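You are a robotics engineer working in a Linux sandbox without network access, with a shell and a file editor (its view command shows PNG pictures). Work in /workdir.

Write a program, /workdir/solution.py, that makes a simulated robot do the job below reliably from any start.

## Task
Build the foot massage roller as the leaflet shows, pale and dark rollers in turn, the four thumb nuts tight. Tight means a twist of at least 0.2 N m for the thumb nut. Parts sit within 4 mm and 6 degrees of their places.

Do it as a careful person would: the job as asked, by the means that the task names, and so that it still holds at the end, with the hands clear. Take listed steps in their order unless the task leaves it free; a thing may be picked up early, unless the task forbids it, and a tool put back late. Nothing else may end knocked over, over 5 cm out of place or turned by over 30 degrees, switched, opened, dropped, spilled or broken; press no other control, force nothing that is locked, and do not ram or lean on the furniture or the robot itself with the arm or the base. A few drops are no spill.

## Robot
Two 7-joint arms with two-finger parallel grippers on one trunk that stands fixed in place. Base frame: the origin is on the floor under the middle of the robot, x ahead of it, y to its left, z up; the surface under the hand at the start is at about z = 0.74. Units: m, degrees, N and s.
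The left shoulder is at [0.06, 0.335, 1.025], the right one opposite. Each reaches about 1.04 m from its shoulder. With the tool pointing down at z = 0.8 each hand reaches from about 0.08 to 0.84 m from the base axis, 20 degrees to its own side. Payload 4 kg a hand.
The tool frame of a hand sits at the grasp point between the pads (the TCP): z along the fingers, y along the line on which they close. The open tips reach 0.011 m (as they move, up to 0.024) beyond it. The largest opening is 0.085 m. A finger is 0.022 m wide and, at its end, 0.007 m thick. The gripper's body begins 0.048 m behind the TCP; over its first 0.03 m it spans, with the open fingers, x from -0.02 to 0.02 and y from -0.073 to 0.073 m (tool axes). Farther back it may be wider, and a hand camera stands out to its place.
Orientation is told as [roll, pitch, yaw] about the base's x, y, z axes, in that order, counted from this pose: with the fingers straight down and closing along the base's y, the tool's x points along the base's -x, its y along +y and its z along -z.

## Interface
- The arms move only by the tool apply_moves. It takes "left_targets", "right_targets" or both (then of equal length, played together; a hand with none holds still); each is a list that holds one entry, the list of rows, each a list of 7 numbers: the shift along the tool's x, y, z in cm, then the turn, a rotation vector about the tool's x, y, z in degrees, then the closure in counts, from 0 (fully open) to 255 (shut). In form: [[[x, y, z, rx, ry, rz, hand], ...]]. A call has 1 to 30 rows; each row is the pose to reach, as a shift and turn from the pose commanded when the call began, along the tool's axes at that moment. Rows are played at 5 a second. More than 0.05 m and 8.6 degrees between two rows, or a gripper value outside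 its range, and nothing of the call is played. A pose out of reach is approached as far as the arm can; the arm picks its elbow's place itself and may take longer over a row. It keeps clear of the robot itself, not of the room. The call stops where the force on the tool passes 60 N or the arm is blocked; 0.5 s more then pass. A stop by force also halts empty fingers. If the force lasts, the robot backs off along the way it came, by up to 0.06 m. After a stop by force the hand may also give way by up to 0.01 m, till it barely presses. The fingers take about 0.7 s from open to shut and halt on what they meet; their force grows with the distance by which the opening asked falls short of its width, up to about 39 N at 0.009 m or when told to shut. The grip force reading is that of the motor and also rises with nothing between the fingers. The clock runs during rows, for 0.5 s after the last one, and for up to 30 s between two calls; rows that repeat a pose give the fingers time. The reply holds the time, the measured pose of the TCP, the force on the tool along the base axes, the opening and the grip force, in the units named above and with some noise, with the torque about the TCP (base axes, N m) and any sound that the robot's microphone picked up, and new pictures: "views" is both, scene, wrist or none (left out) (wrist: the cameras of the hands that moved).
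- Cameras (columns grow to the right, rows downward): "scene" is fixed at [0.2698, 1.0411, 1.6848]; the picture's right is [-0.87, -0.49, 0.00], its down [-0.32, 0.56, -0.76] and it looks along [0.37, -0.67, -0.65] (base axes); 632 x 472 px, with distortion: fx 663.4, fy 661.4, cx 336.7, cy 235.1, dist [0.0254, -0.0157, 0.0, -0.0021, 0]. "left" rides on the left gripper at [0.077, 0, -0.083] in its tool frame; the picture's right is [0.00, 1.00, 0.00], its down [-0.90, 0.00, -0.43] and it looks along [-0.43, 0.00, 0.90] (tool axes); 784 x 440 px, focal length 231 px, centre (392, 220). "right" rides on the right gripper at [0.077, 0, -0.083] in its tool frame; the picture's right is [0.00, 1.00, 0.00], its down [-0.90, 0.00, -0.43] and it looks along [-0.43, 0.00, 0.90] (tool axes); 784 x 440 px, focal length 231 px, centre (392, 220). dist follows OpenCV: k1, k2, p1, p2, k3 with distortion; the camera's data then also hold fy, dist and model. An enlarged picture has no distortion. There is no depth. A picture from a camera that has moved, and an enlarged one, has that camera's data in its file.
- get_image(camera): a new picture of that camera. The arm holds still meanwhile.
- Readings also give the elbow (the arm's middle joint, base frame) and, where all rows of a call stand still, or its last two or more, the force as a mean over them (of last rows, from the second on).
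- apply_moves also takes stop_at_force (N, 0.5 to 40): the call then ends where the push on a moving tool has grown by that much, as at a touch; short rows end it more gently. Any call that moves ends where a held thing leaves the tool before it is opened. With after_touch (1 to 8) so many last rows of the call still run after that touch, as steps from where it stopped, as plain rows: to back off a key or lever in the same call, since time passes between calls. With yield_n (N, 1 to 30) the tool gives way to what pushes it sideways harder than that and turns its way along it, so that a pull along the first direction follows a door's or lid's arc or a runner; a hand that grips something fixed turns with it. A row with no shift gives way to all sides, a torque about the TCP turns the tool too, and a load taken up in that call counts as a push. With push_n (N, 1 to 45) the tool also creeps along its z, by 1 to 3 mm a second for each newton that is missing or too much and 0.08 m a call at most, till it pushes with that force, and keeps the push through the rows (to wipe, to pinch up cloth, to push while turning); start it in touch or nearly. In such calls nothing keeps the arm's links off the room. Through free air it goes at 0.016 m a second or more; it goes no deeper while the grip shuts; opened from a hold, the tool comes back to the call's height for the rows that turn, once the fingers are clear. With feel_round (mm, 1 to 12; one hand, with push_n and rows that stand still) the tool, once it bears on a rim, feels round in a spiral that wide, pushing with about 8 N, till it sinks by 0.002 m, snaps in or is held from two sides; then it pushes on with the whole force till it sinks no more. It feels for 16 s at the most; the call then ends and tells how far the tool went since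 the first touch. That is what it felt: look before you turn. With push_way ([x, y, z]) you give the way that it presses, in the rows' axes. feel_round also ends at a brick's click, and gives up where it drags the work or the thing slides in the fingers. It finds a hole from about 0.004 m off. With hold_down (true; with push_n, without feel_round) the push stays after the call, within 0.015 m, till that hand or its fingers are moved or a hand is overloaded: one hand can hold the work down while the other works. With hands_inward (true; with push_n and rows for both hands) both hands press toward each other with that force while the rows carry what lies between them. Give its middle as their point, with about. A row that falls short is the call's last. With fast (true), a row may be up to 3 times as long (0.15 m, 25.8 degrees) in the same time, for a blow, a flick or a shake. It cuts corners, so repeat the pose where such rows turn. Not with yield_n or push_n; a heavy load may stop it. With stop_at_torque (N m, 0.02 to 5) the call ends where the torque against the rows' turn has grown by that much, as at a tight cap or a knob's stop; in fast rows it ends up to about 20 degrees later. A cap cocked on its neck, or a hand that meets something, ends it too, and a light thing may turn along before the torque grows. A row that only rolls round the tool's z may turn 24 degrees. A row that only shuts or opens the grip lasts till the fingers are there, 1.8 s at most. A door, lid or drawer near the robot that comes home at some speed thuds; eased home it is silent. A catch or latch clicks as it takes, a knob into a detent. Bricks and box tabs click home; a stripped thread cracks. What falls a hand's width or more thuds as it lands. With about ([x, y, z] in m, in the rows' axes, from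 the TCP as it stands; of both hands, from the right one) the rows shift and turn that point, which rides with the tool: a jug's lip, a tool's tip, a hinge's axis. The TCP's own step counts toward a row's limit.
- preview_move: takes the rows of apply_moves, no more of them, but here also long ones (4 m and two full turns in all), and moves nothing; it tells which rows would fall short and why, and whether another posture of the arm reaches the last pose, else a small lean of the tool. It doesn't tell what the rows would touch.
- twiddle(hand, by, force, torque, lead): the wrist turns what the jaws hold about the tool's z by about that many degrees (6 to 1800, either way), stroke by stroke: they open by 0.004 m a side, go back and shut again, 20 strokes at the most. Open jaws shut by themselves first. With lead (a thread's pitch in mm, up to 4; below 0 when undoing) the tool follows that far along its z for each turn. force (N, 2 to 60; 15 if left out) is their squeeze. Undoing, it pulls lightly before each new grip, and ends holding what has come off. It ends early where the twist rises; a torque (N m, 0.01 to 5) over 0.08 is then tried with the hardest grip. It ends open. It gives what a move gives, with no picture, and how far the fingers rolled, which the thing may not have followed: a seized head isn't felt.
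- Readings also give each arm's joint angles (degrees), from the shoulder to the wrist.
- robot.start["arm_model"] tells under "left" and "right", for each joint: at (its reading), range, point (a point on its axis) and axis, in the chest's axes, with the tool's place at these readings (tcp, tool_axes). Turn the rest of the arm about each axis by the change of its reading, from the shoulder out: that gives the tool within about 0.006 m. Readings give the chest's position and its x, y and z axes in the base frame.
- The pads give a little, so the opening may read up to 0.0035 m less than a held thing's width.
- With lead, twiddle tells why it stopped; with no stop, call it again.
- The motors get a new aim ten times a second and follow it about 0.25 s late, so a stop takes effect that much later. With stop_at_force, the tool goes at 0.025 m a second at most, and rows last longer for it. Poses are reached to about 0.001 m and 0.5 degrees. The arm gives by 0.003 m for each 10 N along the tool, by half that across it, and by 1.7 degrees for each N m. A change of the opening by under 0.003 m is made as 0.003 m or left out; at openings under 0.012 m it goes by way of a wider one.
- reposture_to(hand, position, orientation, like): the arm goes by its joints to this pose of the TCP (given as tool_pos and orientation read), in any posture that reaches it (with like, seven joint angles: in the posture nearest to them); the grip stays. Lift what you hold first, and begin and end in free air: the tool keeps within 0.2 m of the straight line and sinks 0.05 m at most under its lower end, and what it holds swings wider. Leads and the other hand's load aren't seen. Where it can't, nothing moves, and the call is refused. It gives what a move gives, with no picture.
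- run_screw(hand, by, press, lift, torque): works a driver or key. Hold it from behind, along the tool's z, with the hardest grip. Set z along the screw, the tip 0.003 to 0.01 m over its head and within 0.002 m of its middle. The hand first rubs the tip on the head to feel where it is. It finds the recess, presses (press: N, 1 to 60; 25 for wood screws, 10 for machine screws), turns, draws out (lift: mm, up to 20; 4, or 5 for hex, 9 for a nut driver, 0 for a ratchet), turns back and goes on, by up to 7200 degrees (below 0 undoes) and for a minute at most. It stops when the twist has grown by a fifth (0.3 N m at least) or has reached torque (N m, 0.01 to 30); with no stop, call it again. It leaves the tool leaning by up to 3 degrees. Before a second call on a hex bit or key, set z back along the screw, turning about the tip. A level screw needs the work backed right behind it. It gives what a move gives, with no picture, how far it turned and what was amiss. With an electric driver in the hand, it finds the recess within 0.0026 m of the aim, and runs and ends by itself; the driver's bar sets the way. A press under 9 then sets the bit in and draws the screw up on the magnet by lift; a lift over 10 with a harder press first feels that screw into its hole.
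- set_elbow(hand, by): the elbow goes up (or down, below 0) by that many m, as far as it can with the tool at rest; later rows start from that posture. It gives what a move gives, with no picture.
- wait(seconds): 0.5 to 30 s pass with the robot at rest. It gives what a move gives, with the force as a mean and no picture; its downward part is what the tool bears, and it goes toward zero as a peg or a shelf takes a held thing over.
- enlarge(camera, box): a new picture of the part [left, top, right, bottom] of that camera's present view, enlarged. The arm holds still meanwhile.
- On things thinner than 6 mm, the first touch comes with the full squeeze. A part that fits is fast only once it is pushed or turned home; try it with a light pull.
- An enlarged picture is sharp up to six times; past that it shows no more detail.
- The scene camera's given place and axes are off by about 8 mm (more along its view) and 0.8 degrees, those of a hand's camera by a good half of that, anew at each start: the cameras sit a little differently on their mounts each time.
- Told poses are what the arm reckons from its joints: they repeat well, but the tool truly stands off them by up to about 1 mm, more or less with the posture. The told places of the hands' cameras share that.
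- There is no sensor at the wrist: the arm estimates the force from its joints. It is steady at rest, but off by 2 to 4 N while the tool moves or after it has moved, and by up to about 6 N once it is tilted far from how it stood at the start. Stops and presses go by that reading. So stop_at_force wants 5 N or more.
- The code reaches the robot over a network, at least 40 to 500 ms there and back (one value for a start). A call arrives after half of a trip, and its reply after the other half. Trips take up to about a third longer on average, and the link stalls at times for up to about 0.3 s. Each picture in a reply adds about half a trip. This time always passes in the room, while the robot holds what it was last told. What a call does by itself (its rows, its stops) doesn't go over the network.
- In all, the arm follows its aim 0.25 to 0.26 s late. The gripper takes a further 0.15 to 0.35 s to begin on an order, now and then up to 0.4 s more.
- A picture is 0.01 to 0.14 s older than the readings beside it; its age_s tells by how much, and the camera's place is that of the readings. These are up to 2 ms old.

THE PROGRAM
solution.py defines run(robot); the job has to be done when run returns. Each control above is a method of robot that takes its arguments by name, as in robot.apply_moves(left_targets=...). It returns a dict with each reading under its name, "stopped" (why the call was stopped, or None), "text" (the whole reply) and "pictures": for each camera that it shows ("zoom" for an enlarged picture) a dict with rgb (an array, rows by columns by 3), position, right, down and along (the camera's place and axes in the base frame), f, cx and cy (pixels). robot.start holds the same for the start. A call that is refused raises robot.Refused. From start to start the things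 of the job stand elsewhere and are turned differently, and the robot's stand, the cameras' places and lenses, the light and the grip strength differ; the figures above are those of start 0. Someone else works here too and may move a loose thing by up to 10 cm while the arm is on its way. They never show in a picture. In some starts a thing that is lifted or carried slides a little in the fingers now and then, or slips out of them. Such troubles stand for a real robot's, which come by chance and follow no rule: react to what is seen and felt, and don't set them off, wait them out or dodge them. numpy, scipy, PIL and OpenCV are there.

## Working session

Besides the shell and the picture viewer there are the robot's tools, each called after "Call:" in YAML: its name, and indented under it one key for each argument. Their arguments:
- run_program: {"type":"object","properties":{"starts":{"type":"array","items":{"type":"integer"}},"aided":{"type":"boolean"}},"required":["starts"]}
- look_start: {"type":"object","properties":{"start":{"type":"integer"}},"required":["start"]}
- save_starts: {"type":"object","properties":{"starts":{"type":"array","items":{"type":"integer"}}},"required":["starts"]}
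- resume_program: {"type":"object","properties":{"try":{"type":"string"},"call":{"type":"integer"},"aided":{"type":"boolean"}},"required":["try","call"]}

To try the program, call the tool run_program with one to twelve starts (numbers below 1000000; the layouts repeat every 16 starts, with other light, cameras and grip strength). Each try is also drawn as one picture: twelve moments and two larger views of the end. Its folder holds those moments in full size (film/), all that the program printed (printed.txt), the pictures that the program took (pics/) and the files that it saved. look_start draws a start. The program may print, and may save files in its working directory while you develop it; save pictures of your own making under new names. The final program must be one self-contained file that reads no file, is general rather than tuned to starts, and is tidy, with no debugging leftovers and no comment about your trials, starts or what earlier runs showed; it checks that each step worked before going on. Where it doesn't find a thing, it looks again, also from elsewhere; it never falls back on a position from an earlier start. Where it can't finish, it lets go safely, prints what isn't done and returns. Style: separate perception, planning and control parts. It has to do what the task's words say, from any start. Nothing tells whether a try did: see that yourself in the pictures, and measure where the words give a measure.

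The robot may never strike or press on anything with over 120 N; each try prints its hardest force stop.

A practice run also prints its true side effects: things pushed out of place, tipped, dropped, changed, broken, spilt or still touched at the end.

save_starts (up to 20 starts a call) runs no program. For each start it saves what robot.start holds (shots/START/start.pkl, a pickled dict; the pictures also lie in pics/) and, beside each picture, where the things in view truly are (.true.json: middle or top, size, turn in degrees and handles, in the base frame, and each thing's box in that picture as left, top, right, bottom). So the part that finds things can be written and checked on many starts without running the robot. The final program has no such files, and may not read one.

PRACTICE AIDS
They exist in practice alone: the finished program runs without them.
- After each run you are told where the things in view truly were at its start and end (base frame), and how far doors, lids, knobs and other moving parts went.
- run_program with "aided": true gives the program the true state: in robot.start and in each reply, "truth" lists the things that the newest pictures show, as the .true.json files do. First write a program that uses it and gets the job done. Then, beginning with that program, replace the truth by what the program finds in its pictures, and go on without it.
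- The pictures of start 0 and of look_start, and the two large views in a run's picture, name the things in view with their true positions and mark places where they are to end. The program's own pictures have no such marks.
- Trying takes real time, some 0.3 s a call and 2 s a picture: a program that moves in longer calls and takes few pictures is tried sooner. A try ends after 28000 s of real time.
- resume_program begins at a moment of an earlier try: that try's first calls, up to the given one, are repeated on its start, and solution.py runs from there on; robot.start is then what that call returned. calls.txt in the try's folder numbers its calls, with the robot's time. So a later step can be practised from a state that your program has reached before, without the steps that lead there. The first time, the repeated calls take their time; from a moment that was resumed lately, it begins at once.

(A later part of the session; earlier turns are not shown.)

```bash
cd /workdir && cat src/a_kit.py && cat src/c_plan.py
```

```text
"""Builds the foot massage roller with two arms and their hand cameras.

Lengths are in metres, angles in degrees, places in the robot's base frame.
"""
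from contextlib import suppress
from dataclasses import dataclass, replace
from functools import cache
from itertools import product

import cv2
import numpy as np
from scipy.spatial.transform import Rotation

# --------------------------------------------------------------------------------------
# The kit and the gripper
# --------------------------------------------------------------------------------------

X, Y, UP = np.eye(3)
TABLE = 0.74
FEET = 0.002
STUD_X, STUD_Y, STUD_TIP = 0.128, 0.060, 0.810
NOTCHES = (-0.10, -0.05, 0.0, 0.05, 0.10)
KIT = {"bar": 2, "rail": 2, "pale": 3, "dark": 2, "nut": 4}
HALF = {
    "base": np.array([0.145, 0.075, 0.008]),
    "bar": np.array([0.145, 0.011, 0.015]),
    "rail": np.array([0.145, 0.011, 0.006]),
    "pale": np.array([0.047, 0.014, 0.014]),
    "dark": np.array([0.047, 0.014, 0.014]),
    "nut": np.array([0.013, 0.013, 0.007]),
    "stud": np.array([0.003, 0.003, 0.026]),
    "cradle": np.array([0.040, 0.025, 0.006]),
}
BEAMS, ROLLERS = ("bar", "rail"), ("pale", "dark")
CRADLE_LIFT = 0.008
UPRIGHT, ON_SIDE, ON_HEAD = range(3)


def unit(vectors):
    return vectors / np.linalg.norm(vectors, axis=-1, keepdims=True)


def dot(a, b):
    return (a * b).sum(-1)


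def spin(yaw):
    return Rotation.from_euler("z", yaw, degrees=True).as_matrix()


def wrap(angle, period=360.0):
    return (angle + period / 2) % period - period / 2


@dataclass(eq=False)
class Part:
    """A piece of the kit; its length lies along the first of its axes.

    A nut or a bar also has a posture: upright, on its side, or on its head.
    On its side, a nut's top faces along the first axis and a bar's along the second.
    """

    kind: str
    centre: np.ndarray
    axes: np.ndarray
    posture: int = UPRIGHT

    @property
    def half(self):
        if self.posture != ON_SIDE:
            return HALF[self.kind]
        return HALF[self.kind][[2, 1, 0] if self.kind == "nut" else [0, 2, 1]]

    @property
    def round(self):
        return self.kind == "nut" and self.posture != ON_SIDE

    @property
    def yaw(self):
        return np.degrees(np.arctan2(self.axes[1, 0], self.axes[0, 0]))

    @property
    def tilt(self):
        return np.degrees(np.arccos(np.clip(self.axes[2, 2], -1, 1)))

    def to_world(self, points):
        return np.asarray(points) @ self.axes.T + self.centre

    def to_local(self, points):
        return (points - self.centre) @ self.axes

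    @property
    def top(self):
        return self.centre[2] + np.abs(self.axes[2]) @ self.half

    @property
    def foot(self):
        return 2 * self.centre[2] - self.top

    def rim(self):
        """Points round the part's footprint."""
        corners = np.array([[1, 1, 0], [-1, 1, 0], [-1, -1, 0], [1, -1, 0]]) * self.half
        return self.to_world(np.linspace(corners, np.roll(corners, 1, 0), int(self.half[0] / 0.01) + 2).reshape(-1, 3))

    def distance(self, points):
        """How far points lie from the part's footprint as seen from above; below 0 inside it."""
        flat = np.abs((points - self.centre) @ spin(self.yaw))[..., :2]
        if self.round:
            return np.linalg.norm(flat, axis=-1) - self.half[0]
        beyond = flat - self.half[:2]
        return np.linalg.norm(np.maximum(beyond, 0), axis=-1) + np.minimum(beyond.max(-1), 0)

    def spacing(self, other):
        return min(self.distance(other.rim()).min(), other.distance(self.rim()).min())

    def overlaps(self, other):
        """Whether two parts would take up the same room."""
        spine = self.to_world(np.outer(np.linspace(-0.8, 0.8, 25), self.half[0] * X))
        return other.distance(spine).min() < 0.003 and min(self.top, other.top) - max(self.foot, other.foot) > 0.007


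def lying(kind, x, y, yaw, lift=0.0, posture=UPRIGHT):
    """A part that lies level on the table, or that much above it."""
    part = Part(kind, np.array([x, y, TABLE + lift + (FEET if kind == "base" else 0.0)]), spin(yaw), posture)
    return replace(part, centre=part.centre + part.half[2] * UP)


def fingertip(gap):
    """How far the fingers reach beyond the TCP at an opening."""
    return np.interp(gap, [0.03, 0.06, 0.085], [0.024, 0.020, 0.011])


def gripper_blocks(gap):
    """The gripper as convex blocks: each is two faces (half x, least y, most y, z) in tool axes."""
    inner, tip = gap / 2, fingertip(gap)
    pad = (0.011, inner, inner + 0.007, tip), (0.011, inner, inner + 0.014, tip - 0.0375)
    knuckle = (0.014, inner, inner + 0.014, tip - 0.0375), (0.020, inner - 0.002, inner + 0.033, tip - 0.046)
    link = knuckle[1], (0.020, 0.008, 0.068, -0.070)
    palm = (0.020, 0.0, 0.040, -0.054), (0.0375, 0.0, 0.073, -0.085)
    return [np.array([[sx * half, sy * y, z] for half, *ys, z in faces for sx in (-1, 1) for y in ys])
            for faces in (pad, knuckle, link, palm) for sy in (-1, 1)]


# --------------------------------------------------------------------------------------
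# Planning
# --------------------------------------------------------------------------------------

LEFT, RIGHT = 1, -1
SHOULDER = np.array([0.06, 0.335, 1.025])
UPPER_ARM, FOREARM, WRIST_TO_TCP = 0.421, 0.314, 0.3095
WRIST_REACH, LEAST_BEND = 0.722, 11.0
CAMERA_PLACE = np.array([0.077, 0.0, -0.083])
FINGERS_DOWN = np.diag([-1.0, 1.0, -1.0])
TRAVEL = 0.865
LOOK_DOWN = 25.0
LEAST_YAW, MOST_YAW = 40.0, 240.0
SQUARE = -90.0
NUT_TIPPING, BAR_TIPPING = 68.0, 55.0


class Setback(Exception):
    """A step did not go as planned; place tells where to look."""

    def __init__(self, what, place=None):
        super().__init__(what)
        self.place = place


@dataclass(frozen=True, eq=False)
class Pose:
    """A pose of a TCP. The fingers lean by the pitch towards 'ahead', the side that bears the camera, and by the roll sideways."""

    point: np.ndarray
    yaw: float
    pitch: float
    roll: float = 0.0

    @property
    def angles(self):
        return np.array([self.yaw, self.pitch, self.roll])

    @property
    def axes(self):
        return Rotation.from_euler("ZXY", [self.yaw, self.roll, self.pitch], degrees=True).as_matrix() @ FINGERS_DOWN

    def shifted(self, by):
        return replace(self, point=self.point + by)

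    def at_height(self, z):
        return self.shifted((z - self.point[2]) * UP)

    def towards(self, other, share):
        return Pose(self.point + share * (other.point - self.point), *self.angles + share * (other.angles - self.angles))

    def wrist(self, side):
        """Where the wrist is, as seen from the shoulder."""
        return self.point - WRIST_TO_TCP * self.axes[:, 2] - SHOULDER * [1, side, 1]

    def bend(self, side):
        """By how much the hand is bent down from the forearm. Near 0 the wrist may flip over."""
        wrist = self.wrist(side)
        span, fingers = np.linalg.norm(wrist), self.axes[:, 2]
        slope = np.arccos((span ** 2 + FOREARM ** 2 - UPPER_ARM ** 2) / (2 * span * FOREARM)) - np.arcsin(wrist[2] / span)
        return np.degrees(np.arctan2(-fingers[2], fingers[:2] @ unit(wrist[:2])) - slope)

    def within_reach(self, side):
        raised = self.at_height(TRAVEL)
        return (max(np.linalg.norm(pose.wrist(side)) for pose in (self, raised)) < WRIST_REACH
                and raised.bend(side) > LEAST_BEND)


def shoulder_span(points, side):
    """How far points lie from a shoulder as seen from above."""
    return np.linalg.norm((points - SHOULDER * [1, side, 1])[..., :2], axis=-1)


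def ahead(yaw):
    return -spin(yaw)[:, 0]


def pose_of(point, axes, near_yaw):
    """The pose with such axes; a slight roll is dropped."""
    yaw, roll, pitch = Rotation.from_matrix(axes @ FINGERS_DOWN).as_euler("ZXY", degrees=True)
    return Pose(point, near_yaw + wrap(yaw - near_yaw), pitch, roll if abs(roll) > 1.5 else 0.0)


def home_pose(side):
    return Pose(np.array([0.48, 0.45 * side, 1.0]), 140.0 * side, 10.0)


def viewpoint(x, y, height, yaw, pitch=LOOK_DOWN):
    """The pose that puts a hand's camera so high over a point of the table."""
    pose = Pose(np.array([x, y, TABLE + height]), yaw, pitch)
    return pose.shifted(-pose.axes @ CAMERA_PLACE)


def survey_poses(side, sweep):
    """A row of views over one half of the table; each sweep looks from elsewhere."""
    x, height, first = ((0.70, 0.32, 0.47), (0.61, 0.28, 0.54), (0.77, 0.30, 0.42))[sweep]
    return [viewpoint(x, side * y, height, 180 * side) for y in np.linspace(first, 0.04, 4)]


def calibration_poses(side, base):
    """Views of the base with the hand turned and leant in many ways."""
    x, y, _ = base.centre
    poses = [viewpoint(x + dx, y + side * dy, height, side * yaw, pitch) for yaw, pitch, dx, dy, height in (
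        (180, 25, -0.10, 0.06, 0.24), (135, 25, -0.12, 0.10, 0.24), (90, 25, -0.08, 0.12, 0.24),
        (100, 0, -0.12, 0.20, 0.22), (50, 0, -0.19, 0.16, 0.22), (5, 0, -0.22, 0.10, 0.22))]
    return [pose for pose in poses if pose.within_reach(side)]


@dataclass(frozen=True)
class Grip:
    """How a kind of part is held: the hand's pitch, the fingers' height over its foot, the TCP's offset along it."""

    pitch: float
    rise: float
    offset: float


GRIPS = {
    "bar": Grip(LOOK_DOWN, 0.006, 0.0),
    "rail": Grip(LOOK_DOWN, 0.002, 0.022),
    "pale": Grip(LOOK_DOWN, 0.007, -0.005),
    "dark": Grip(LOOK_DOWN, 0.007, -0.005),
    "nut": Grip(0.0, 0.003, 0.0),
}
TIPPING_GRIPS = {
    ("nut", ON_SIDE): Grip(0.0, 0.003, 0.005),
    ("nut", ON_HEAD): Grip(-15.0, 0.002, 0.003),
    ("bar", ON_SIDE): Grip(0.0, 0.015, 0.0),
    ("bar", ON_HEAD): Grip(0.0, 0.022, 0.0),
}


@dataclass(frozen=True)
class Grasp:
    """One way to take a part."""

    side: int
    grip: Grip
    yaw: float
    pitch: float
    shift: float = 0.0
    spare: float = 0.014

    def width(self, part):
        """How wide a part is between the fingers; a nut on its side may be taken by its faces."""
        return 2 * part.half[1 if abs(part.axes[:, 0] @ ahead(self.yaw)) > 0.7 or part.round else 0]

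    def opening(self, part):
        return self.width(part) + self.spare

    def pose(self, part):
        grip = self.grip
        along = grip.offset + self.shift - 0.0003 * (self.pitch - grip.pitch)
        yaw = self.yaw if part.round else self.yaw + wrap(part.yaw - self.yaw, 90)
        way = ahead(yaw) if part.kind == "nut" else np.sign(part.axes[:, 0] @ ahead(yaw)) * part.axes[:, 0]
        lean = np.radians(self.pitch)
        height = grip.rise - part.half[2] + 0.024 * np.cos(lean) + 0.011 * np.sin(lean)
        return Pose(part.centre + along * way + height * UP, yaw, self.pitch)


@dataclass(frozen=True)
class Seat:
    """A place on the base for one part, with the hand that fills it and that hand's yaw when the base is square."""

    name: str
    kind: str
    x: float
    y: float
    z: float
    side: int
    yaw: float

    def hand_yaw(self, base):
        return self.side * self.yaw + base.yaw - SQUARE

    def part_on(self, base):
        x, y, _ = base.to_world([self.x, self.y, 0.0])
        return Part(self.kind, np.array([x, y, self.z]), spin(self.hand_yaw(base) + 180))

    def has_seated(self, part, base):
        """Whether a part lies all the way down in this seat."""
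        wanted = self.part_on(base)
        return (part.kind == self.kind and part.posture == UPRIGHT and np.linalg.norm(part.centre - wanted.centre) < 0.0035
                and abs(part.top - wanted.top) < 0.004 and (self.kind == "nut" or abs(wrap(part.yaw - wanted.yaw, 180)) < 4))

    def has_taken(self, part, base):
        """Whether a part is seated here, or is a nut that is on this stud at any height."""
        return self.has_seated(part, base) or (
            part.kind == self.kind == "nut" and self.part_on(base).distance(part.centre) < -0.005)

    def hand_pose(self, base):
        grip = GRIPS[self.kind]
        return Grasp(self.side, grip, self.hand_yaw(base), grip.pitch).pose(self.part_on(base))


ROWS = (("far", STUD_Y), ("near", -STUD_Y))
SEATS = (
    *(Seat(f"{row} bar", "bar", 0.0, y, 0.773, LEFT, 90) for row, y in ROWS),
    *(Seat(f"pale roller in notch {i + 1}", "pale", NOTCHES[i], 0.0, 0.782, RIGHT, 180) for i in (0, 2, 4)),
    *(Seat(f"dark roller in notch {i + 1}", "dark", NOTCHES[i], 0.0, 0.782, RIGHT, 180) for i in (1, 3)),
    *(Seat(f"{row} rail", "rail", 0.0, y, 0.794, LEFT, 90) for row, y in ROWS),
    *(Seat(f"{row} {end} nut", "nut", -side * STUD_X, y, 0.807, side, 90)
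      for end, side in (("left", LEFT), ("right", RIGHT)) for row, y in ROWS),
)


def studs_on(base):
    return [Part("stud", base.to_world([x, y, STUD_TIP - HALF["stud"][2] - base.centre[2]]), base.axes)
            for x, y in product((-STUD_X, STUD_X), (-STUD_Y, STUD_Y))]


def seats_within_reach(base):
    return abs(base.yaw - SQUARE) < 12 and all(seat.hand_pose(base).within_reach(seat.side) for seat in SEATS)


def drawing_pose(base, side):
    """The pose in which a hand pinches the near stud on its side."""
    x, y, _ = base.to_world([-side * STUD_X, -STUD_Y, 0.0])
    return Pose(np.array([x, y, STUD_TIP - 0.010]), 180 * side + base.yaw - SQUARE, LOOK_DOWN)


def base_path(base, goal, count=8):
    return [lying("base", *place) for place in np.linspace(
        (*base.centre[:2], base.yaw), (*goal.centre[:2], goal.yaw), count)]


@cache
def hand_cloud(opening):
    """Points all over the gripper, the wrist behind it and its camera, in tool axes."""
    wrist = np.array([[sx * 0.046, sy * 0.046, z] for z in (-0.10, -0.26) for sx, sy in product((-1, 1), repeat=2)])
    camera = np.array([[x, y, z] for z in (-0.065, -0.11) for x, y in product((0.04, 0.095), (-0.05, 0.05))])
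    shares = np.linspace(0, 1, 5)[:, None, None]
    faces = [block[:4] + shares * (block[4:] - block[:4]) for block in [*gripper_blocks(opening), wrist, camera]]
    return np.vstack([(face + np.roll(face, step, 1)) / 2 for face in faces for step in (0, 1, 2)]).reshape(-1, 3)


def clearance(pose, opening, obstacles):
    """How far the hand stays from the obstacles when it comes straight down to a pose."""
    cloud = hand_cloud(opening) @ pose.axes.T + pose.point
    return min(np.maximum(thing.distance(cloud), cloud[:, 2] - thing.top).min() for thing in obstacles)


def grasp_for(part, side, obstacles, proper):
    """The best way for a hand to take a part, or None.

    A proper grasp is one from which the part can be seated, or tipped towards upright.
    """
    grip = TIPPING_GRIPS[part.kind, part.posture] if proper and part.posture != UPRIGHT else GRIPS[part.kind]
    if part.round:
        yaws = np.arange(45.0, 226.0, 15.0)
    else:
        period = (360 if proper else 90) if part.kind == "nut" else 180
        yaws = [yaw for yaw in np.arange((side * part.yaw + 180) % period, MOST_YAW, period) if yaw >= LEAST_YAW]
    pitches = (grip.pitch,) if proper else (0.0, LOOK_DOWN, 40.0)
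    shifts = (0.0, -0.025, 0.025, -0.075, 0.075, -0.11) if part.kind in BEAMS and not proper else (0.0,)
    obstacles = [thing for thing in obstacles if thing is not part]
    best, best_merit = None, -np.inf
    for yaw, pitch, shift, spare in product(yaws, pitches, shifts, (0.014, 0.008)):
        grasp = Grasp(side, grip, side * yaw, pitch, shift, spare)
        pose = grasp.pose(part)
        if not pose.within_reach(side):
            continue
        room = clearance(pose, grasp.opening(part), obstacles)
        merit = min(room, 0.008) + 0.6 * spare - 0.03 * abs(shift) - 1e-4 * abs(pitch - grip.pitch) - 1e-5 * abs(yaw - 120)
        if room > 0.001 and merit > best_merit:
            best, best_merit = grasp, merit
    return best


def nut_tipping_pose(spot, side):
    """About the pose in which a hand lays a nut down on a spot, tipped by a quarter."""
    return Pose(np.array([*spot.centre[:2], TABLE + 0.02]), 90.0 * side, NUT_TIPPING)


def bar_tipping_spot(base, posture, shift=0.0):
    """A bar on the middle of the base's board, where there is room to tip it towards the robot."""
    x, y, _ = base.to_world([0.0, 0.005 - shift, 0.0])
    return lying("bar", x, y, base.yaw, base.top - TABLE, posture)


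def bar_tipping_pose(pose, bar):
    """The pose of a hand that holds a lying bar, once it has tipped it beyond its balance on one edge."""
    edge_point = bar.to_world(-bar.half * [0, 1, 1])
    turn = Rotation.from_rotvec(BAR_TIPPING * bar.axes[:, 0], degrees=True).as_matrix()
    return pose_of(edge_point + turn @ (pose.point - edge_point), turn @ pose.axes, pose.yaw)


class Scene:
    """What is known of the table: the base, the seats filled, the loose parts and the open ground."""

    MIDDLE, EXTENT, CELL = np.array([0.72, 0.03]), np.array([0.26, 0.62]), 0.005

    def __init__(self):
        self.base, self.filled, self.loose, self.cradles, self.room = None, [], [], [], None

    def built(self):
        return [self.base] + [seat.part_on(self.base) for seat in self.filled] if self.base else []

    def things(self):
        return self.built() + self.loose + self.cradles

    def obstacles(self):
        return self.things() + studs_on(self.base)

    def missing(self):
        """The kinds of which not all parts are accounted for."""
        kinds = [thing.kind for thing in self.things()]
        return [kind for kind, count in KIT.items() if kinds.count(kind) < count]

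    def part_in(self, seat):
        return next((part for part in self.loose if seat.has_taken(part, self.base)), None)

    def follow_base(self, views, seats=(), search=0.006):
        """Fits the base to the views, again once what is built on it has gone along, and tells whether they show it."""
        for _ in range(3):
            before = self.base.centre
            beside = [thing for thing in self.loose + self.cradles if self.base.distance(thing.centre) > 0]
            if not track(self.base, views, self.built() + [seat.part_on(self.base) for seat in seats] + beside, search=search):
                return False
            if np.linalg.norm(self.base.centre - before) < 0.002:
                break
        return True

    def find_base(self, views, middle, radius):
        """Looks for the base where it was, else within a radius."""
        if self.base and self.follow_base(nearest(views, self.base), search=0.010):
            return
        yaw = self.base.yaw if self.base else SQUARE
        for guess in candidates("base", views, middle, radius, look="assembly" if self.filled else None):
            base = lying("base", *guess.centre[:2], yaw + wrap(guess.yaw - yaw, 180))
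            if track(base, nearest(views, base), [seat.part_on(base) for seat in self.filled], search=0.010):
                self.base = base
                return

    def review(self, views, parts):
        """Forgets those of the parts that the views do not show any more, and refines the places of the others."""
        for part in parts:
            if part.kind == "nut" and part.foot < TABLE + 0.005:
                tell_nut_posture(part, nearest(views, part), self.things())
            elif part.kind == "bar" and part.tilt < 1:
                tell_bar_posture(part, nearest(views, part), self.things())
            doubt = LYING if part.top < TABLE + 0.037 and part.tilt < 1 else ANYHOW
            if not track(part, nearest(views, part), self.things(), doubt):
                self.loose.remove(part)

    def take_stock(self, views, middle, radius):
        """Adds the missing parts that the views show within a radius, if they lie on the ground as far as it is known."""
        for kind in self.missing():
            for part in discover(kind, views, middle, radius, self.things):
                if self.room is None or self.ground_at(part.rim()).max() > 0.01:
                    self.loose.append(part)
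                if kind not in self.missing():
                    break

    def map_ground(self, views):
        """Notes the rest under the rollers, and how far each place lies from the table's edges and strange things."""
        if not self.cradles:
            self.cradles = [lying("cradle", *part.centre[:2], part.yaw) for part in self.loose
                            if part.kind in ROLLERS and part.foot > TABLE + CRADLE_LIFT / 2]
        grid = floor_plan(self.MIDDLE, self.EXTENT, self.CELL, TABLE)
        ground = bare_table(views, grid)
        for thing in self.things():
            ground |= thing.distance(grid) < 0.015
        ground = cv2.morphologyEx(ground.astype(np.uint8), cv2.MORPH_CLOSE, np.ones((5, 5)))
        self.room = self.CELL * cv2.distanceTransform(np.pad(ground, 1), cv2.DIST_L2, 5)[1:-1, 1:-1]

    def ground_at(self, points):
        """How far points lie from the edges of the open ground."""
        cells = np.rint((points[..., :2] - self.MIDDLE + self.EXTENT) / self.CELL).astype(int)
        return self.room[tuple(np.clip(cells, 0, np.array(self.room.shape) - 1).T)]

    def ground_under(self, part):
        return self.ground_at(part.rim()).min()

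    def base_goal(self):
        """The nearest place for the base with all seats in reach and with room on the way there."""
        fixed = [thing for thing in self.loose + self.cradles if thing.kind != "nut"]

        def cost(goal):
            way = min(step.spacing(thing) for step in base_path(self.base, goal, 4)[1:] for thing in fixed) if fixed else 1
            there = min([goal.spacing(thing) for thing in fixed] + [self.ground_under(goal)])
            return (np.linalg.norm(goal.centre - self.base.centre) - 2 * goal.centre[0]
                    + 20 * max(0.008 - way, 0) + 3 * max(0.03 - there, 0))

        goals = [lying("base", x, y, SQUARE) for x, y in product((0.64, 0.65, 0.66), np.arange(-0.08, 0.1, 0.01))]
        return min((goal for goal in goals if seats_within_reach(replace(goal, centre=goal.centre + 0.004 * X))), key=cost)

    def nut_in_the_way(self, goal):
        """The nearest nut that the base would meet on its way, or that could not be taken from beside it."""
        nuts = [part for part in self.loose if part.kind == "nut"
                and (goal.spacing(part) < 0.015 or min(step.spacing(part) for step in base_path(self.base, goal)[1:]) < 0.008)]
        return min(nuts, key=lambda nut: nut.centre[0], default=None)

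    def free_spots(self, part, side, kept_free, giver):
        """Yields places on the table, nearest first, where one hand can lay a part, each with another's proper grasp there.

        A nut that is not upright needs room to be tipped, and to roll.
        """
        others = [thing for thing in self.obstacles() if thing is not part] + list(kept_free)
        grid = floor_plan(self.MIDDLE, self.EXTENT, 0.01, TABLE).reshape(-1, 3)
        to_tip = part.kind == "nut" and part.posture != UPRIGHT
        room = 0.055 if to_tip else 0.02
        reach = WRIST_REACH + WRIST_TO_TCP * np.sin(np.radians(GRIPS[part.kind].pitch))
        grid = grid[(np.min([thing.distance(grid) for thing in others], 0) > part.half[1] + room) & (self.ground_at(grid) > room)
                    & (np.maximum(shoulder_span(grid, side), shoulder_span(grid, giver)) < reach)]
        for x, y, _ in grid[np.argsort(np.linalg.norm(grid - part.centre, axis=1))]:
            spot = lying(part.kind, x, y, 0.0, posture=part.posture)
            turn = nut_tipping_pose(spot, side)
            if (self.ground_under(spot) > room - 0.002 and min(spot.spacing(thing) for thing in others) > 0.02
                    and (not to_tip or (turn.within_reach(side) and clearance(turn, 0.04, others) > 0.01))
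                    and (grasp := grasp_for(spot, side, others, True))):
                yield spot, grasp

    def way_inboard(self, nut, side):
        """Places by which a nut gets from the table's edge to beside an end of the base, with no need to go high."""
        if self.ground_under(nut) > 0.08:
            return []
        along, across, _ = self.base.to_local(nut.centre)
        end = -side * max(-side * along, HALF["base"][0] + 0.05)
        return [lying("nut", *self.base.to_world([end, y, 0.0])[:2], nut.yaw) for y in (across, -0.025)]

    def carrying_height(self, start, end, load):
        """The least height of the TCP at which the hand and its load (in tool axes) pass over all between two poses."""
        underside = load.rim() - load.half[2] * load.axes[:, 2]
        cloud = np.vstack([hand_cloud(0.03), underside, load.centre])
        poses = [start.towards(end, share) for share in np.linspace(0, 1, 40)]
        swept = np.vstack([cloud @ pose.axes.T + pose.point * [1, 1, 0] for pose in poses])
        tops = [thing.top - swept[thing.distance(swept) < 0.008, 2].min(initial=1.0) for thing in self.obstacles()]
        return max(tops + [TABLE - swept[:, 2].min()]) + (0.012 if load.kind == "nut" else 0.020)
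```

```bash
cd /workdir && cat src/b_see.py
```

```text
# --------------------------------------------------------------------------------------
# Perception
# --------------------------------------------------------------------------------------

SIDE, END, RIM, HOLE, NOTCH = range(5)
LYING = np.array([0.01, 0.01, 1e-5, 1e-5, 1e-5, 0.1])
ANYHOW = np.array([0.01, 0.01, 0.01, 1e-5, 0.1, 0.1])
TUMBLED = np.array([0.01, 0.01, 1e-5, 1e-5, 1e-5, 0.3])
RESTING = np.array([0.001, 0.001, 1e-5, 1e-5, 1e-5, 0.005])
SEATED = np.array([0.003, 0.003, 0.003, 1e-5, 0.03, 0.03])
LEAST_SUPPORT = {"base": 0.42, "bar": 0.55, "rail": 0.55, "pale": 0.35, "dark": 0.45, "nut": 0.4}
POSTURE_HANDICAP = {UPRIGHT: 0.0, ON_SIDE: -0.1, ON_HEAD: 0.18}
MOUNT_DOUBT = np.array([0.004, 0.004, 0.008, 0.008, 0.008, 0.008])


class Camera:
    """What is learnt about a hand camera: its error of mounting, and the table's colour in it."""

    def __init__(self):
        self.error = np.zeros(6)
        self.margin = 0.007
        self.table = None


class View:
    """A picture of a hand camera, with the places of camera and gripper when it was taken."""

    def __init__(self, camera, picture, eye, gripper):
        self.camera, self.told_eye, self.gripper = camera, eye, gripper
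        self.told_axes = Rotation.from_matrix(
            np.column_stack([picture[name] for name in ("right", "down", "along")])).as_matrix()
        self.rgb = cv2.GaussianBlur(picture["rgb"].astype(np.float32), (0, 0), 0.7) + 4
        self.focal, self.middle = picture["f"], np.array([picture["cx"], picture["cy"]]) - 0.5
        self.correct()

    def correct(self):
        """Takes over the camera's error of mounting, and marks what the gripper hides."""
        error = self.camera.error
        self.eye = self.told_eye + self.told_axes @ error[:3]
        self.axes = self.told_axes @ Rotation.from_rotvec(error[3:]).as_matrix()
        self.unhidden = np.ones(self.rgb.shape[:2], np.float32)
        around = self.camera.margin * np.array(list(product((-1, 1), (-1, 1), [0]))) @ self.axes.T
        for block in self.gripper:
            corners = self.project((block[:, None] + around).reshape(-1, 3))
            cv2.fillConvexPoly(self.unhidden, cv2.convexHull(corners.astype(np.int32)), 0)

    def depth(self, points):
        return np.maximum((points - self.eye) @ self.axes[:, 2], 1e-3)

    def project(self, points):
        flat = (points - self.eye) @ self.axes[:, :2]
        return flat / self.depth(points)[..., None] * self.focal + self.middle

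    def colours(self, pixels):
        return cv2.remap(self.rgb, np.clip(pixels, -9, 999).astype(np.float32), None,
                         cv2.INTER_LINEAR, borderMode=cv2.BORDER_REPLICATE)

    def shows(self, pixels):
        return cv2.remap(self.unhidden, np.clip(pixels, -9, 999).astype(np.float32), None,
                         cv2.INTER_NEAREST) > 0

    def tones(self, colours):
        """How much redder, yellower and lighter than the table the colours are."""
        red, green, blue = np.moveaxis(np.log(colours / self.camera.table), -1, 0)
        return red - green, green - blue, green


def floor_plan(middle, half, cell, z):
    """A level grid of points."""
    xs, ys = (np.arange(m - h, m + h, cell) for m, h in zip(middle, half))
    return np.stack(np.broadcast_arrays(xs[:, None], ys[None], z), -1)


def table_colour(views):
    """The table's colour: the least red of the common colours in front of the robot."""
    grid = floor_plan((0.72, 0.0), (0.15, 0.5), 0.005, TABLE)
    colours = np.vstack([view.colours(view.project(grid))[view.shows(view.project(grid))] for view in views])
    redness = np.log(colours[:, 0] / colours[:, 1])
    return np.median(colours[redness < np.percentile(redness, 10) + 0.1], 0)


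def ramp(values, zero, one):
    return np.clip((values - zero) / (one - zero), 0, 1)


def likeness(kind, red, yellow, light):
    """How well tones suit a kind of thing, from 0 to 1."""
    if kind == "table":
        return ramp(red, 0.24, 0.16) * ramp(yellow, 0.32, 0.22) * ramp(light, -1.9, -1.7)
    if kind == "assembly":
        return 1 - likeness("table", red, yellow, light)
    if kind == "rail":
        return ramp(red, 0.47, 0.56) * ramp(yellow, 0.6, 0.45)
    if kind == "dark":
        return ramp(red, 0.20, 0.30) * ramp(light, -0.3, -0.5) * ramp(yellow + 0.1 * light, 0.13, 0.03)
    if kind == "nut":
        return np.maximum(ramp(yellow, 0.35, 0.5), ramp(light, 0.55, 0.7))
    return ramp(red, 0.18, 0.27) * ramp(red, 0.60, 0.50) * ramp(yellow, 0.55, 0.4) * ramp(yellow, -0.05, 0.03)


def edge(points, tangent, face, other_face, radius, sort):
    """Rows that tell a rounded edge: the core's points, their tangent and the two faces that meet there."""
    columns = np.broadcast_arrays(points, tangent, face, other_face)
    return np.hstack([*columns, np.tile([radius, sort], (len(columns[0]), 1))])


def line(middle, way, half):
    return middle + np.outer(np.linspace(-half, half, max(int(half / 0.002), 4) + 2)[1:-1], way)


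def ring(axis, count=24):
    """Radial and tangent directions round an axis."""
    angles = np.arange(count)[:, None] * 2 * np.pi / count
    radial = np.cos(angles) * np.roll(axis, 1) + np.sin(angles) * np.roll(axis, 2)
    return radial, np.cross(axis, radial)


def box_edges(half, radius):
    core = half - radius
    return [edge(line(core * (s * np.roll(way, 1) + t * np.roll(way, 2)), way, core @ way),
                 way, s * np.roll(way, 1), t * np.roll(way, 2), radius, SIDE if way[0] else END)
            for way, s, t in product(np.eye(3), (-1, 1), (-1, 1))]


def hole_edge(middle, radius):
    radial, tangent = ring(UP, 16)
    return edge(middle + radius * radial, tangent, UP, -radial, 0.0, HOLE)


def bar_edges(posture):
    """The edges of a bar, whose notches open upwards, sideways or downwards."""
    half = lying("bar", 0, 0, 0, posture=posture).half
    opening, top = (UP, Y, -UP)[posture], half[2] * UP
    box = np.vstack(box_edges(half - [0.0003, 0.0, 0.0], 0.0005))
    edges = [box[(np.abs(box[:, :1] - NOTCHES).min(1) > 0.009) | (box[:, :3] @ opening < 0)]]
    if posture == ON_HEAD:
        return edges
    middle, length, width = (top, 0.010, 0.0058) if posture == UPRIGHT else (top + 0.009 * Y, 0.004, 0.0042)
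    edges += [edge(line(middle + (notch + s * width) * X, Y, length), Y, UP, -s * X, 0.0, NOTCH)
              for notch, s in product(NOTCHES, (-1, 1))]
    if posture == ON_SIDE:
        edges += [edge(line(top + notch * X + 0.005 * Y, X, width), X, UP, Y, 0.0, NOTCH) for notch in NOTCHES]
    return edges


def nut_edges(posture):
    """The edges of a nut, which is a knurled disc on a narrower collar."""
    if posture == ON_SIDE:
        radial, tangent = ring(X, 32)
        edges = [edge(x * X + radius * radial, tangent, np.sign(x) * X, radial, 0.0, RIM if x == -0.007 else SIDE)
                 for x, radius in ((0.0068, 0.0126), (-0.003, 0.0126), (-0.007, 0.0086))]
        edges += [edge(-0.007 * X + 0.0086 * radial, tangent, radial, -X, 0.0, SIDE)]
        return edges + [edge(line(0.002 * X, X, 0.005), X, UP, s * Y, 0.0127, RIM) for s in (-1, 1)]
    radial, tangent = ring(UP, 32)
    rims = ((0.0065, 0.0126),) if posture == UPRIGHT else ((0.003, 0.0126), (0.007, 0.0086))
    return [edge(z * UP + radius * radial, tangent, UP, radial, 0.0, RIM) for z, radius in rims] + [hole_edge(0.007 * UP, 0.0025)]


@cache
def edge_model(kind, posture):
    """All edges of a kind of part that can show in a picture, in its own axes."""
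    half = HALF[kind]
    if kind == "base":
        edges = box_edges(half + [0.0001, 0.0002, 0.0], 0.003)
    elif kind in ROLLERS:
        radial, tangent = ring(X, 48)
        edges = [edge(s * 0.0438 * X + 0.0105 * radial, tangent, radial, s * X, 0.0035, END) for s in (-1, 1)]
        edges += [edge(line(0, X, 0.043), X, UP, s * Y, 0.013, RIM) for s in (-1, 1)]
    elif kind == "nut":
        edges = nut_edges(posture)
    elif kind == "rail":
        edges = box_edges(half + [0.0001, -0.0001, 0.0], 0.0015)
    else:
        edges = bar_edges(posture)
    if kind in BEAMS and posture != ON_SIDE:
        edges += [hole_edge(half[2] * UP + s * STUD_X * X, 0.0037) for s in (-1, 1)]
    return np.vstack(edges)


def behind(points, eye, part, others):
    """Which points of a part the others hide from the eye, or nearly."""
    hidden = np.zeros(len(points), bool)
    for other in (other for other in others if other is not part):
        start = other.to_local(eye)
        ray = other.to_local(points) - start + 1e-12
        ends = (np.array([-1, 1])[:, None, None] * (other.half + [0.002, 0.002, 0.0]) - start) / ray
        enters, leaves = ends.min(0).max(1), ends.max(0).min(1)
        hidden |= (enters < leaves) & (enters < 0.99) & (leaves > 0)
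    return hidden


def outline(part, view, others):
    """The points of a part's edges that a view should show, their outward normals and their sorts."""
    model = edge_model(part.kind, part.posture)
    points, tangent, face, other_face = np.split(model[:, :12], 4, axis=1)
    radius, sort = model[:, 12:].T
    sight = part.to_local(view.eye) - points
    two_sided = (sort == RIM) | (sort == HOLE)
    normals = unit(np.cross(tangent, sight))
    normals *= np.sign(dot(normals, other_face + face * ~two_sided[:, None]))[:, None]
    shown = np.where(two_sided, dot(face, sight) > 0, (dot(face, sight) > 0) != (dot(other_face, sight) > 0))
    points = part.to_world(points + normals * radius[:, None])
    shown &= view.shows(view.project(points)[None])[0] & (dot(unit(points - view.eye), view.axes[:, 2]) > 0.45)
    shown[shown] = ~behind(points[shown], view.eye, part, others)
    return points[shown], normals[shown] @ part.axes.T, sort[shown]


def in_sight(part, view, others):
    return len(outline(part, view, others)[0]) > 24


def find_edges(view, kind, pixels, across, sorts, span):
    """Searches across an outline for the edge in the picture: its offset in pixels, and a weight for it."""
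    steps = np.arange(-np.ceil(span) - 3, np.ceil(span) + 3.1, 0.5)
    places = pixels[:, None] + across[:, None] * steps[:, None]
    sideways = 1.5 * across[:, None, ::-1] * [1, -1]
    profile = sum(view.colours(places + side * sideways) for side in (-1, 0, 1)) / 3
    inside, outside = profile[:, :-10], profile[:, 10:]
    slope = cv2.GaussianBlur(profile[:, 6:-4] - profile[:, 4:-6], (7, 1), 1.2)
    slope /= np.linalg.norm(profile.mean(1), axis=1)[:, None, None]
    backdrop = unit(outside)
    lighter = dot(slope, backdrop)
    hue = np.linalg.norm(slope - lighter[..., None] * backdrop, axis=2)
    on_table = likeness("table", *view.tones(outside)) > 0.5
    if kind == "base":
        strength = hue * on_table
    else:
        strength = np.where((sorts >= HOLE)[:, None], -0.4 * lighter, np.hypot(hue, 0.25 * lighter))
    strength *= (likeness("table", *view.tones(inside)) < 0.5) | (view.tones(inside)[2] > 0.55)
    strength *= view.shows(places[:, :-10]) & view.shows(places[:, 10:])
    before, here, after = strength[:, :-2], strength[:, 1:-1], strength[:, 2:]
    peaks = here * ((here >= before) & (here >= after) & (before > 0) & (after > 0))
    best = np.argmax(peaks * np.exp(-0.7 * (steps[6:-6] / span) ** 2), 1)
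    before, here, after, peak, clear = (a[np.arange(len(best)), best] for a in (before, here, after, peaks, on_table[:, 1:-1]))
    offset = steps[6:-6][best] + 0.25 * np.clip((after - before) / (2 * here - before - after + 1e-9), -1, 1)
    return offset, ramp(peak, 0.008, 0.025) * np.where(clear | (sorts >= HOLE), 1.0, 0.5)


def edge_terms(part, view, others, search):
    """Along a part's outline: sorts of edge, offsets to the picture, weights, and slopes by part and by camera."""
    points, normals, sorts = outline(part, view, others)
    if len(points) < 4:
        return sorts[:0], np.zeros(0), np.zeros(0), np.zeros((0, 6)), np.zeros((0, 6))
    pixels, scale = view.project(points), view.focal / view.depth(points)
    across = unit(normals @ view.axes[:, :2])
    span = np.clip(search * np.median(scale), 2.0, 24.0)
    offsets, weights = find_edges(view, part.kind, pixels, across, sorts, span)
    weights /= 1 + (offsets / max(span / 3, 0.6)) ** 2
    slopes = np.column_stack([across, -dot(across, pixels - view.middle) / view.focal]) @ view.axes.T * scale[:, None]
    by_part = np.hstack([slopes @ part.axes, np.cross(points - part.centre, slopes) @ part.axes])
    by_camera = -np.hstack([slopes @ view.axes, np.cross(points - view.eye, slopes) @ view.axes])
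    return sorts, offsets, weights, by_part, by_camera


def fit(parts, views, others=(), doubt=LYING, search=0.008, calibrate=False):
    """Shifts and turns parts, within the doubt on each of their axes, until their outlines lie on the views' edges.

    With calibrate, the error of the views' camera is found along with them.
    """
    camera = views[0].camera
    doubts = np.concatenate([MOUNT_DOUBT] + [doubt] * len(parts))
    gone = np.concatenate([camera.error * calibrate, np.zeros(6 * len(parts))])
    for share in (1, 1, 0.6, 0.4, 0.25, 0.15, 0.1, 0.0):
        normal, pull = np.diag(doubts ** -2.0), -gone / doubts ** 2
        for (index, part), view in product(enumerate(parts, 1), views):
            _, offsets, weights, by_part, by_camera = edge_terms(part, view, others, search * share)
            slopes, columns = np.hstack([by_camera * calibrate, by_part]), np.r_[0:6, 6 * index:6 * index + 6]
            normal[np.ix_(columns, columns)] += slopes.T * weights @ slopes
            pull[columns] += slopes.T @ (weights * offsets)
        step = np.linalg.solve(normal, pull)
        gone += step
        for part, change in zip(parts, step[6:].reshape(-1, 6)):
            part.centre = part.to_world(change[:3])
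            part.axes = part.axes @ Rotation.from_rotvec(change[3:]).as_matrix()
        if calibrate:
            camera.error = gone[:6].copy()
            for view in views:
                view.correct()


def support(part, views, others=()):
    """The share of a part's outline that the views bear out; the edges that fix it lengthwise count on their own."""
    terms = [edge_terms(part, view, others, 0.0) for view in views]
    sorts, offsets, weights = (np.concatenate([term[i] for term in terms]) for i in range(3))
    met = (np.abs(offsets) < 1.2) & (weights > 0.1)
    lengthwise = met[sorts == (END if part.kind != "bar" else NOTCH if part.posture == ON_SIDE else HOLE)]
    return min(met.sum() / max(len(met), 12), lengthwise.mean() + 0.2 if len(lengthwise) >= 4 else 1.0)


def top_view(kind, views, grid, cell):
    """How much each cell of a grid looks like a kind of part from all sides, and whether it was seen."""
    least, seen = np.ones(grid.shape[:2], np.float32), np.zeros(grid.shape[:2], bool)
    for view in views:
        pixels = view.project(grid)
        shown = view.shows(pixels) & (unit(view.eye - grid)[..., 2] > 0.6)
        like = cv2.GaussianBlur(likeness(kind, *view.tones(view.colours(pixels))).astype(np.float32), (0, 0), 0.002 / cell)
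        least = np.where(shown, np.minimum(least, like), least)
        seen |= shown
    return least * seen, seen


def ribbing(views, grid, cell):
    """The fine ups and downs of lightness on wood, from the view that looks most steeply on each cell."""
    best, steepest = np.zeros(grid.shape[:2], np.float32), np.zeros(grid.shape[:2])
    for view in views:
        pixels = view.project(grid)
        steep = unit(view.eye - grid)[..., 2] * view.shows(pixels)
        light = view.tones(view.colours(pixels))[2].astype(np.float32)
        ripple = np.clip(light - cv2.GaussianBlur(light, (0, 0), 0.003 / cell), -0.1, 0.1) * 10
        best, steepest = np.where(steep > steepest, ripple, best), np.maximum(steep, steepest)
    return best


def candidates(kind, views, middle, radius, lift=0.0, look=None):
    """Likely places of parts of a kind that lie at some height within a radius, best first."""
    length, width, height = HALF[kind]
    cell = 0.0015 if kind == "pale" else 0.002
    z = lying(kind, 0, 0, 0, lift).centre[2] + height * (0.8 if kind in ROLLERS else 1.0)
    grid = floor_plan(middle, np.add(radius, length + 0.02), cell, z)
    like, seen = top_view(look or kind, views, grid, cell)
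    layers = np.dstack([like, seen] + ([like * ribbing(views, grid, cell)] if kind == "pale" else [])).astype(np.float32)
    size, found = np.array(grid.shape[:2]) * cell / 2, []
    for yaw in [0] if kind == "nut" else range(-90, 90, 3 if length > 0.1 else 6):
        axes = spin(yaw)[:2, :2]
        local = floor_plan((0, 0), np.abs(axes.T) @ size, cell, 0.0)[..., :2]
        places = local @ axes.T + middle[:2]
        turned = cv2.remap(layers, ((places - grid[0, 0, :2]) / cell)[..., ::-1].astype(np.float32), None, cv2.INTER_LINEAR)

        def mean(layer, along, across, shift=(0, 0)):
            box = [2 * int(half / cell) + 1 for half in (across, along)]
            return np.roll(cv2.blur(layer, box), np.rint(np.divide(shift, cell)).astype(int), (0, 1))

        def share(*box):
            sums = mean(turned[..., :2], *box)
            return sums[..., 0] / (sums[..., 1] + 0.1)

        ends = 0.3 * sum(share(0.003, width, (s * (length + 0.006), 0)) for s in (-1, 1))
        if kind == "pale":
            phase = local[..., :1] * 2 * np.pi * 6 / length - [0, np.pi / 2]
            waves = (turned[..., 2:] * np.cos(phase)).astype(np.float32)
            score = 2 * np.linalg.norm(mean(waves, length, width - 0.003), axis=2) * (1 - ends)
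        else:
            sides = [share(length, 0.003, (0, s * (width + 0.006))) for s in (-1, 1)]
            score = share(length - 0.002, width - 0.002) - np.maximum(*sides) - ends
        score *= (np.abs(places - middle[:2]) < radius).all(2)
        peaks = (score == cv2.dilate(score, np.ones((15, 15)))) & (score > 0.2)
        found += [(value, *place, yaw) for value, place in zip(score[peaks], places[peaks])]
    kept = []
    for value, x, y, yaw in sorted(found, reverse=True):
        part = lying(kind, x, y, yaw, lift)
        if not any(part.overlaps(other) for other in kept):
            kept.append(part)
    return kept[:8]


def looks_right(part, views, others=()):
    """Whether a part's top has the colour of its kind, and a pale roller its ribs, in the view that shows it best."""
    length, width, height = part.half
    if part.round:
        local = ring(UP)[0] * 0.007 + height * UP
    else:
        local = np.vstack([line(0.9 * height * UP + s * 0.4 * width * Y, X, length) for s in (-1, 0, 1)])
        local = np.vstack([local + 0.0013 * step * X for step in (-1, 0, 1)])
    points = part.to_world(local)
    sights = [view.shows(view.project(points)[None])[0] & ~behind(points, view.eye, part, others) for view in views]
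    view, shown = max(zip(views, sights), key=lambda pair: pair[1].sum() * unit(pair[0].eye - part.centre)[2])
    if shown.mean() < 0.2:
        return False
    tones = view.tones(view.colours(view.project(points[shown])[None])[0])
    if part.kind == "pale":
        waves = np.exp(2j * np.pi * local[shown, 0] * 6 / length)
        if abs(((tones[2] - tones[2].mean()) * waves).mean()) < 0.025:
            return False
    return likeness(part.kind, *tones).mean() > (0.25 if part.kind == "nut" and not part.round else 0.5)


def track(part, views, others, doubt=LYING, search=0.006):
    """Fits a part to the views if they show it near its place, and tells whether they do."""
    trial, others = replace(part), [other for other in others if other is not part]
    fit([trial], views, others, doubt, search)
    share = support(trial, views, others)
    plain = part.kind == "base" or (share > 0.7 and part.kind not in ROLLERS)
    if share < LEAST_SUPPORT[part.kind] or not (plain or looks_right(trial, views, others)):
        return False
    part.centre, part.axes = trial.centre, trial.axes
    return True


def spill(part, views):
    """The share of a part's edges that would lie over bare table in the views, were the part a little smaller."""
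    points = part.to_world(0.92 * edge_model(part.kind, part.posture)[:, :3])
    tones = [view.tones(view.colours(view.project(points)[None])) for view in views]
    return np.mean([likeness("table", red, yellow, light) * (light < 0.5) for red, yellow, light in tones])


def tell_bar_posture(bar, views, others):
    """Gives a bar the posture that the views bear out best."""
    others = [other for other in others if other is not bar]
    trials = [lying("bar", *bar.centre[:2], bar.yaw + turn, bar.foot - TABLE, posture)
              for turn, posture in ((0, UPRIGHT), (0, ON_SIDE), (180, ON_SIDE), (0, ON_HEAD))]
    for trial in trials:
        fit([trial], views, others, ANYHOW, 0.010)
    best = max(trials, key=lambda trial: support(trial, views, others) - 0.06 * (trial.posture == ON_HEAD))
    bar.centre, bar.axes, bar.posture = best.centre, best.axes, best.posture


def tell_nut_posture(nut, views, others):
    """Gives a nut the posture that the views bear out best. From close by it mirrors too much to tell a rim."""
    others = [other for other in others if other is not nut]
    afar = np.linalg.norm(views[0].eye - nut.centre) > 0.16
    ways = [(0, UPRIGHT), (0, ON_HEAD)] + [(yaw, ON_SIDE) for yaw in range(0, 360, 30) if afar]
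    trials = [lying("nut", *nut.centre[:2], yaw, nut.foot - TABLE, posture) for yaw, posture in ways]
    for trial in trials:
        fit([trial], views, others, TUMBLED, 0.006)
    best = max(trials, key=lambda trial: support(trial, views, others) - 2 * afar * spill(trial, views)
               + POSTURE_HANDICAP[trial.posture] + 0.06 * (trial.posture == nut.posture))
    if afar or nut.round:
        nut.centre, nut.axes, nut.posture = best.centre, best.axes, best.posture


def picture_shift(part, moved, view):
    """By how many pixels the fore end of a part's top shifts in a view when the part moves."""
    end = part.half * [0.88, 0.0, 1.0]
    return np.linalg.norm(view.project(moved.to_world(end)) - view.project(part.to_world(end)))


def nearest(views, part):
    return sorted(views, key=lambda view: np.linalg.norm(view.eye - part.centre))[:4]


def is_new(part, things, eye):
    """Whether a part is none of the known things, nor the double of one along the line of sight."""
    return not any(part.overlaps(thing) or (thing.kind == part.kind and behind(thing.centre[None], eye, thing, [part])[0])
                   for thing in things)


def discover(kind, views, middle, radius, known):
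    """Yields the loose parts of a kind within a radius that are not among the things known so far."""
    levels = (CRADLE_LIFT, 0.0) if kind in ROLLERS else (0.0,)
    for lift in (levels[0], 0.018, 0.038, 0.058):
        for part in candidates(kind, views, middle, radius, lift):
            close = nearest(views, part)
            if not is_new(part, known(), close[0].eye):
                continue
            if kind == "nut":
                tell_nut_posture(part, close, known())
            elif kind == "bar":
                tell_bar_posture(part, close, known())
            if not (track(part, close, known(), ANYHOW, 0.010) and looks_right(part, close, known())):
                continue
            level = min((lying(kind, *part.centre[:2], part.yaw, lift, part.posture) for lift in levels),
                        key=lambda lain: abs(lain.centre[2] - part.centre[2]))
            if abs(level.foot - part.foot) + abs(level.top - part.top) < 0.010 and track(level, close, known()):
                part = level
            borne = part.foot < TABLE + 0.013 or any(thing.kind != "nut" and thing.spacing(part) < 0 for thing in known())
            if borne and is_new(part, known(), close[0].eye):
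                yield part


def bare_table(views, grid):
    """Which cells of a grid some view shows as bare table."""
    bare = np.zeros(grid.shape[:2], bool)
    for view in views:
        pixels = view.project(grid)
        red, yellow, light = view.tones(view.colours(pixels))
        bare |= view.shows(pixels) & (red < 0.1) & (yellow < 0.25) & (light > -1.2)
    return bare
```

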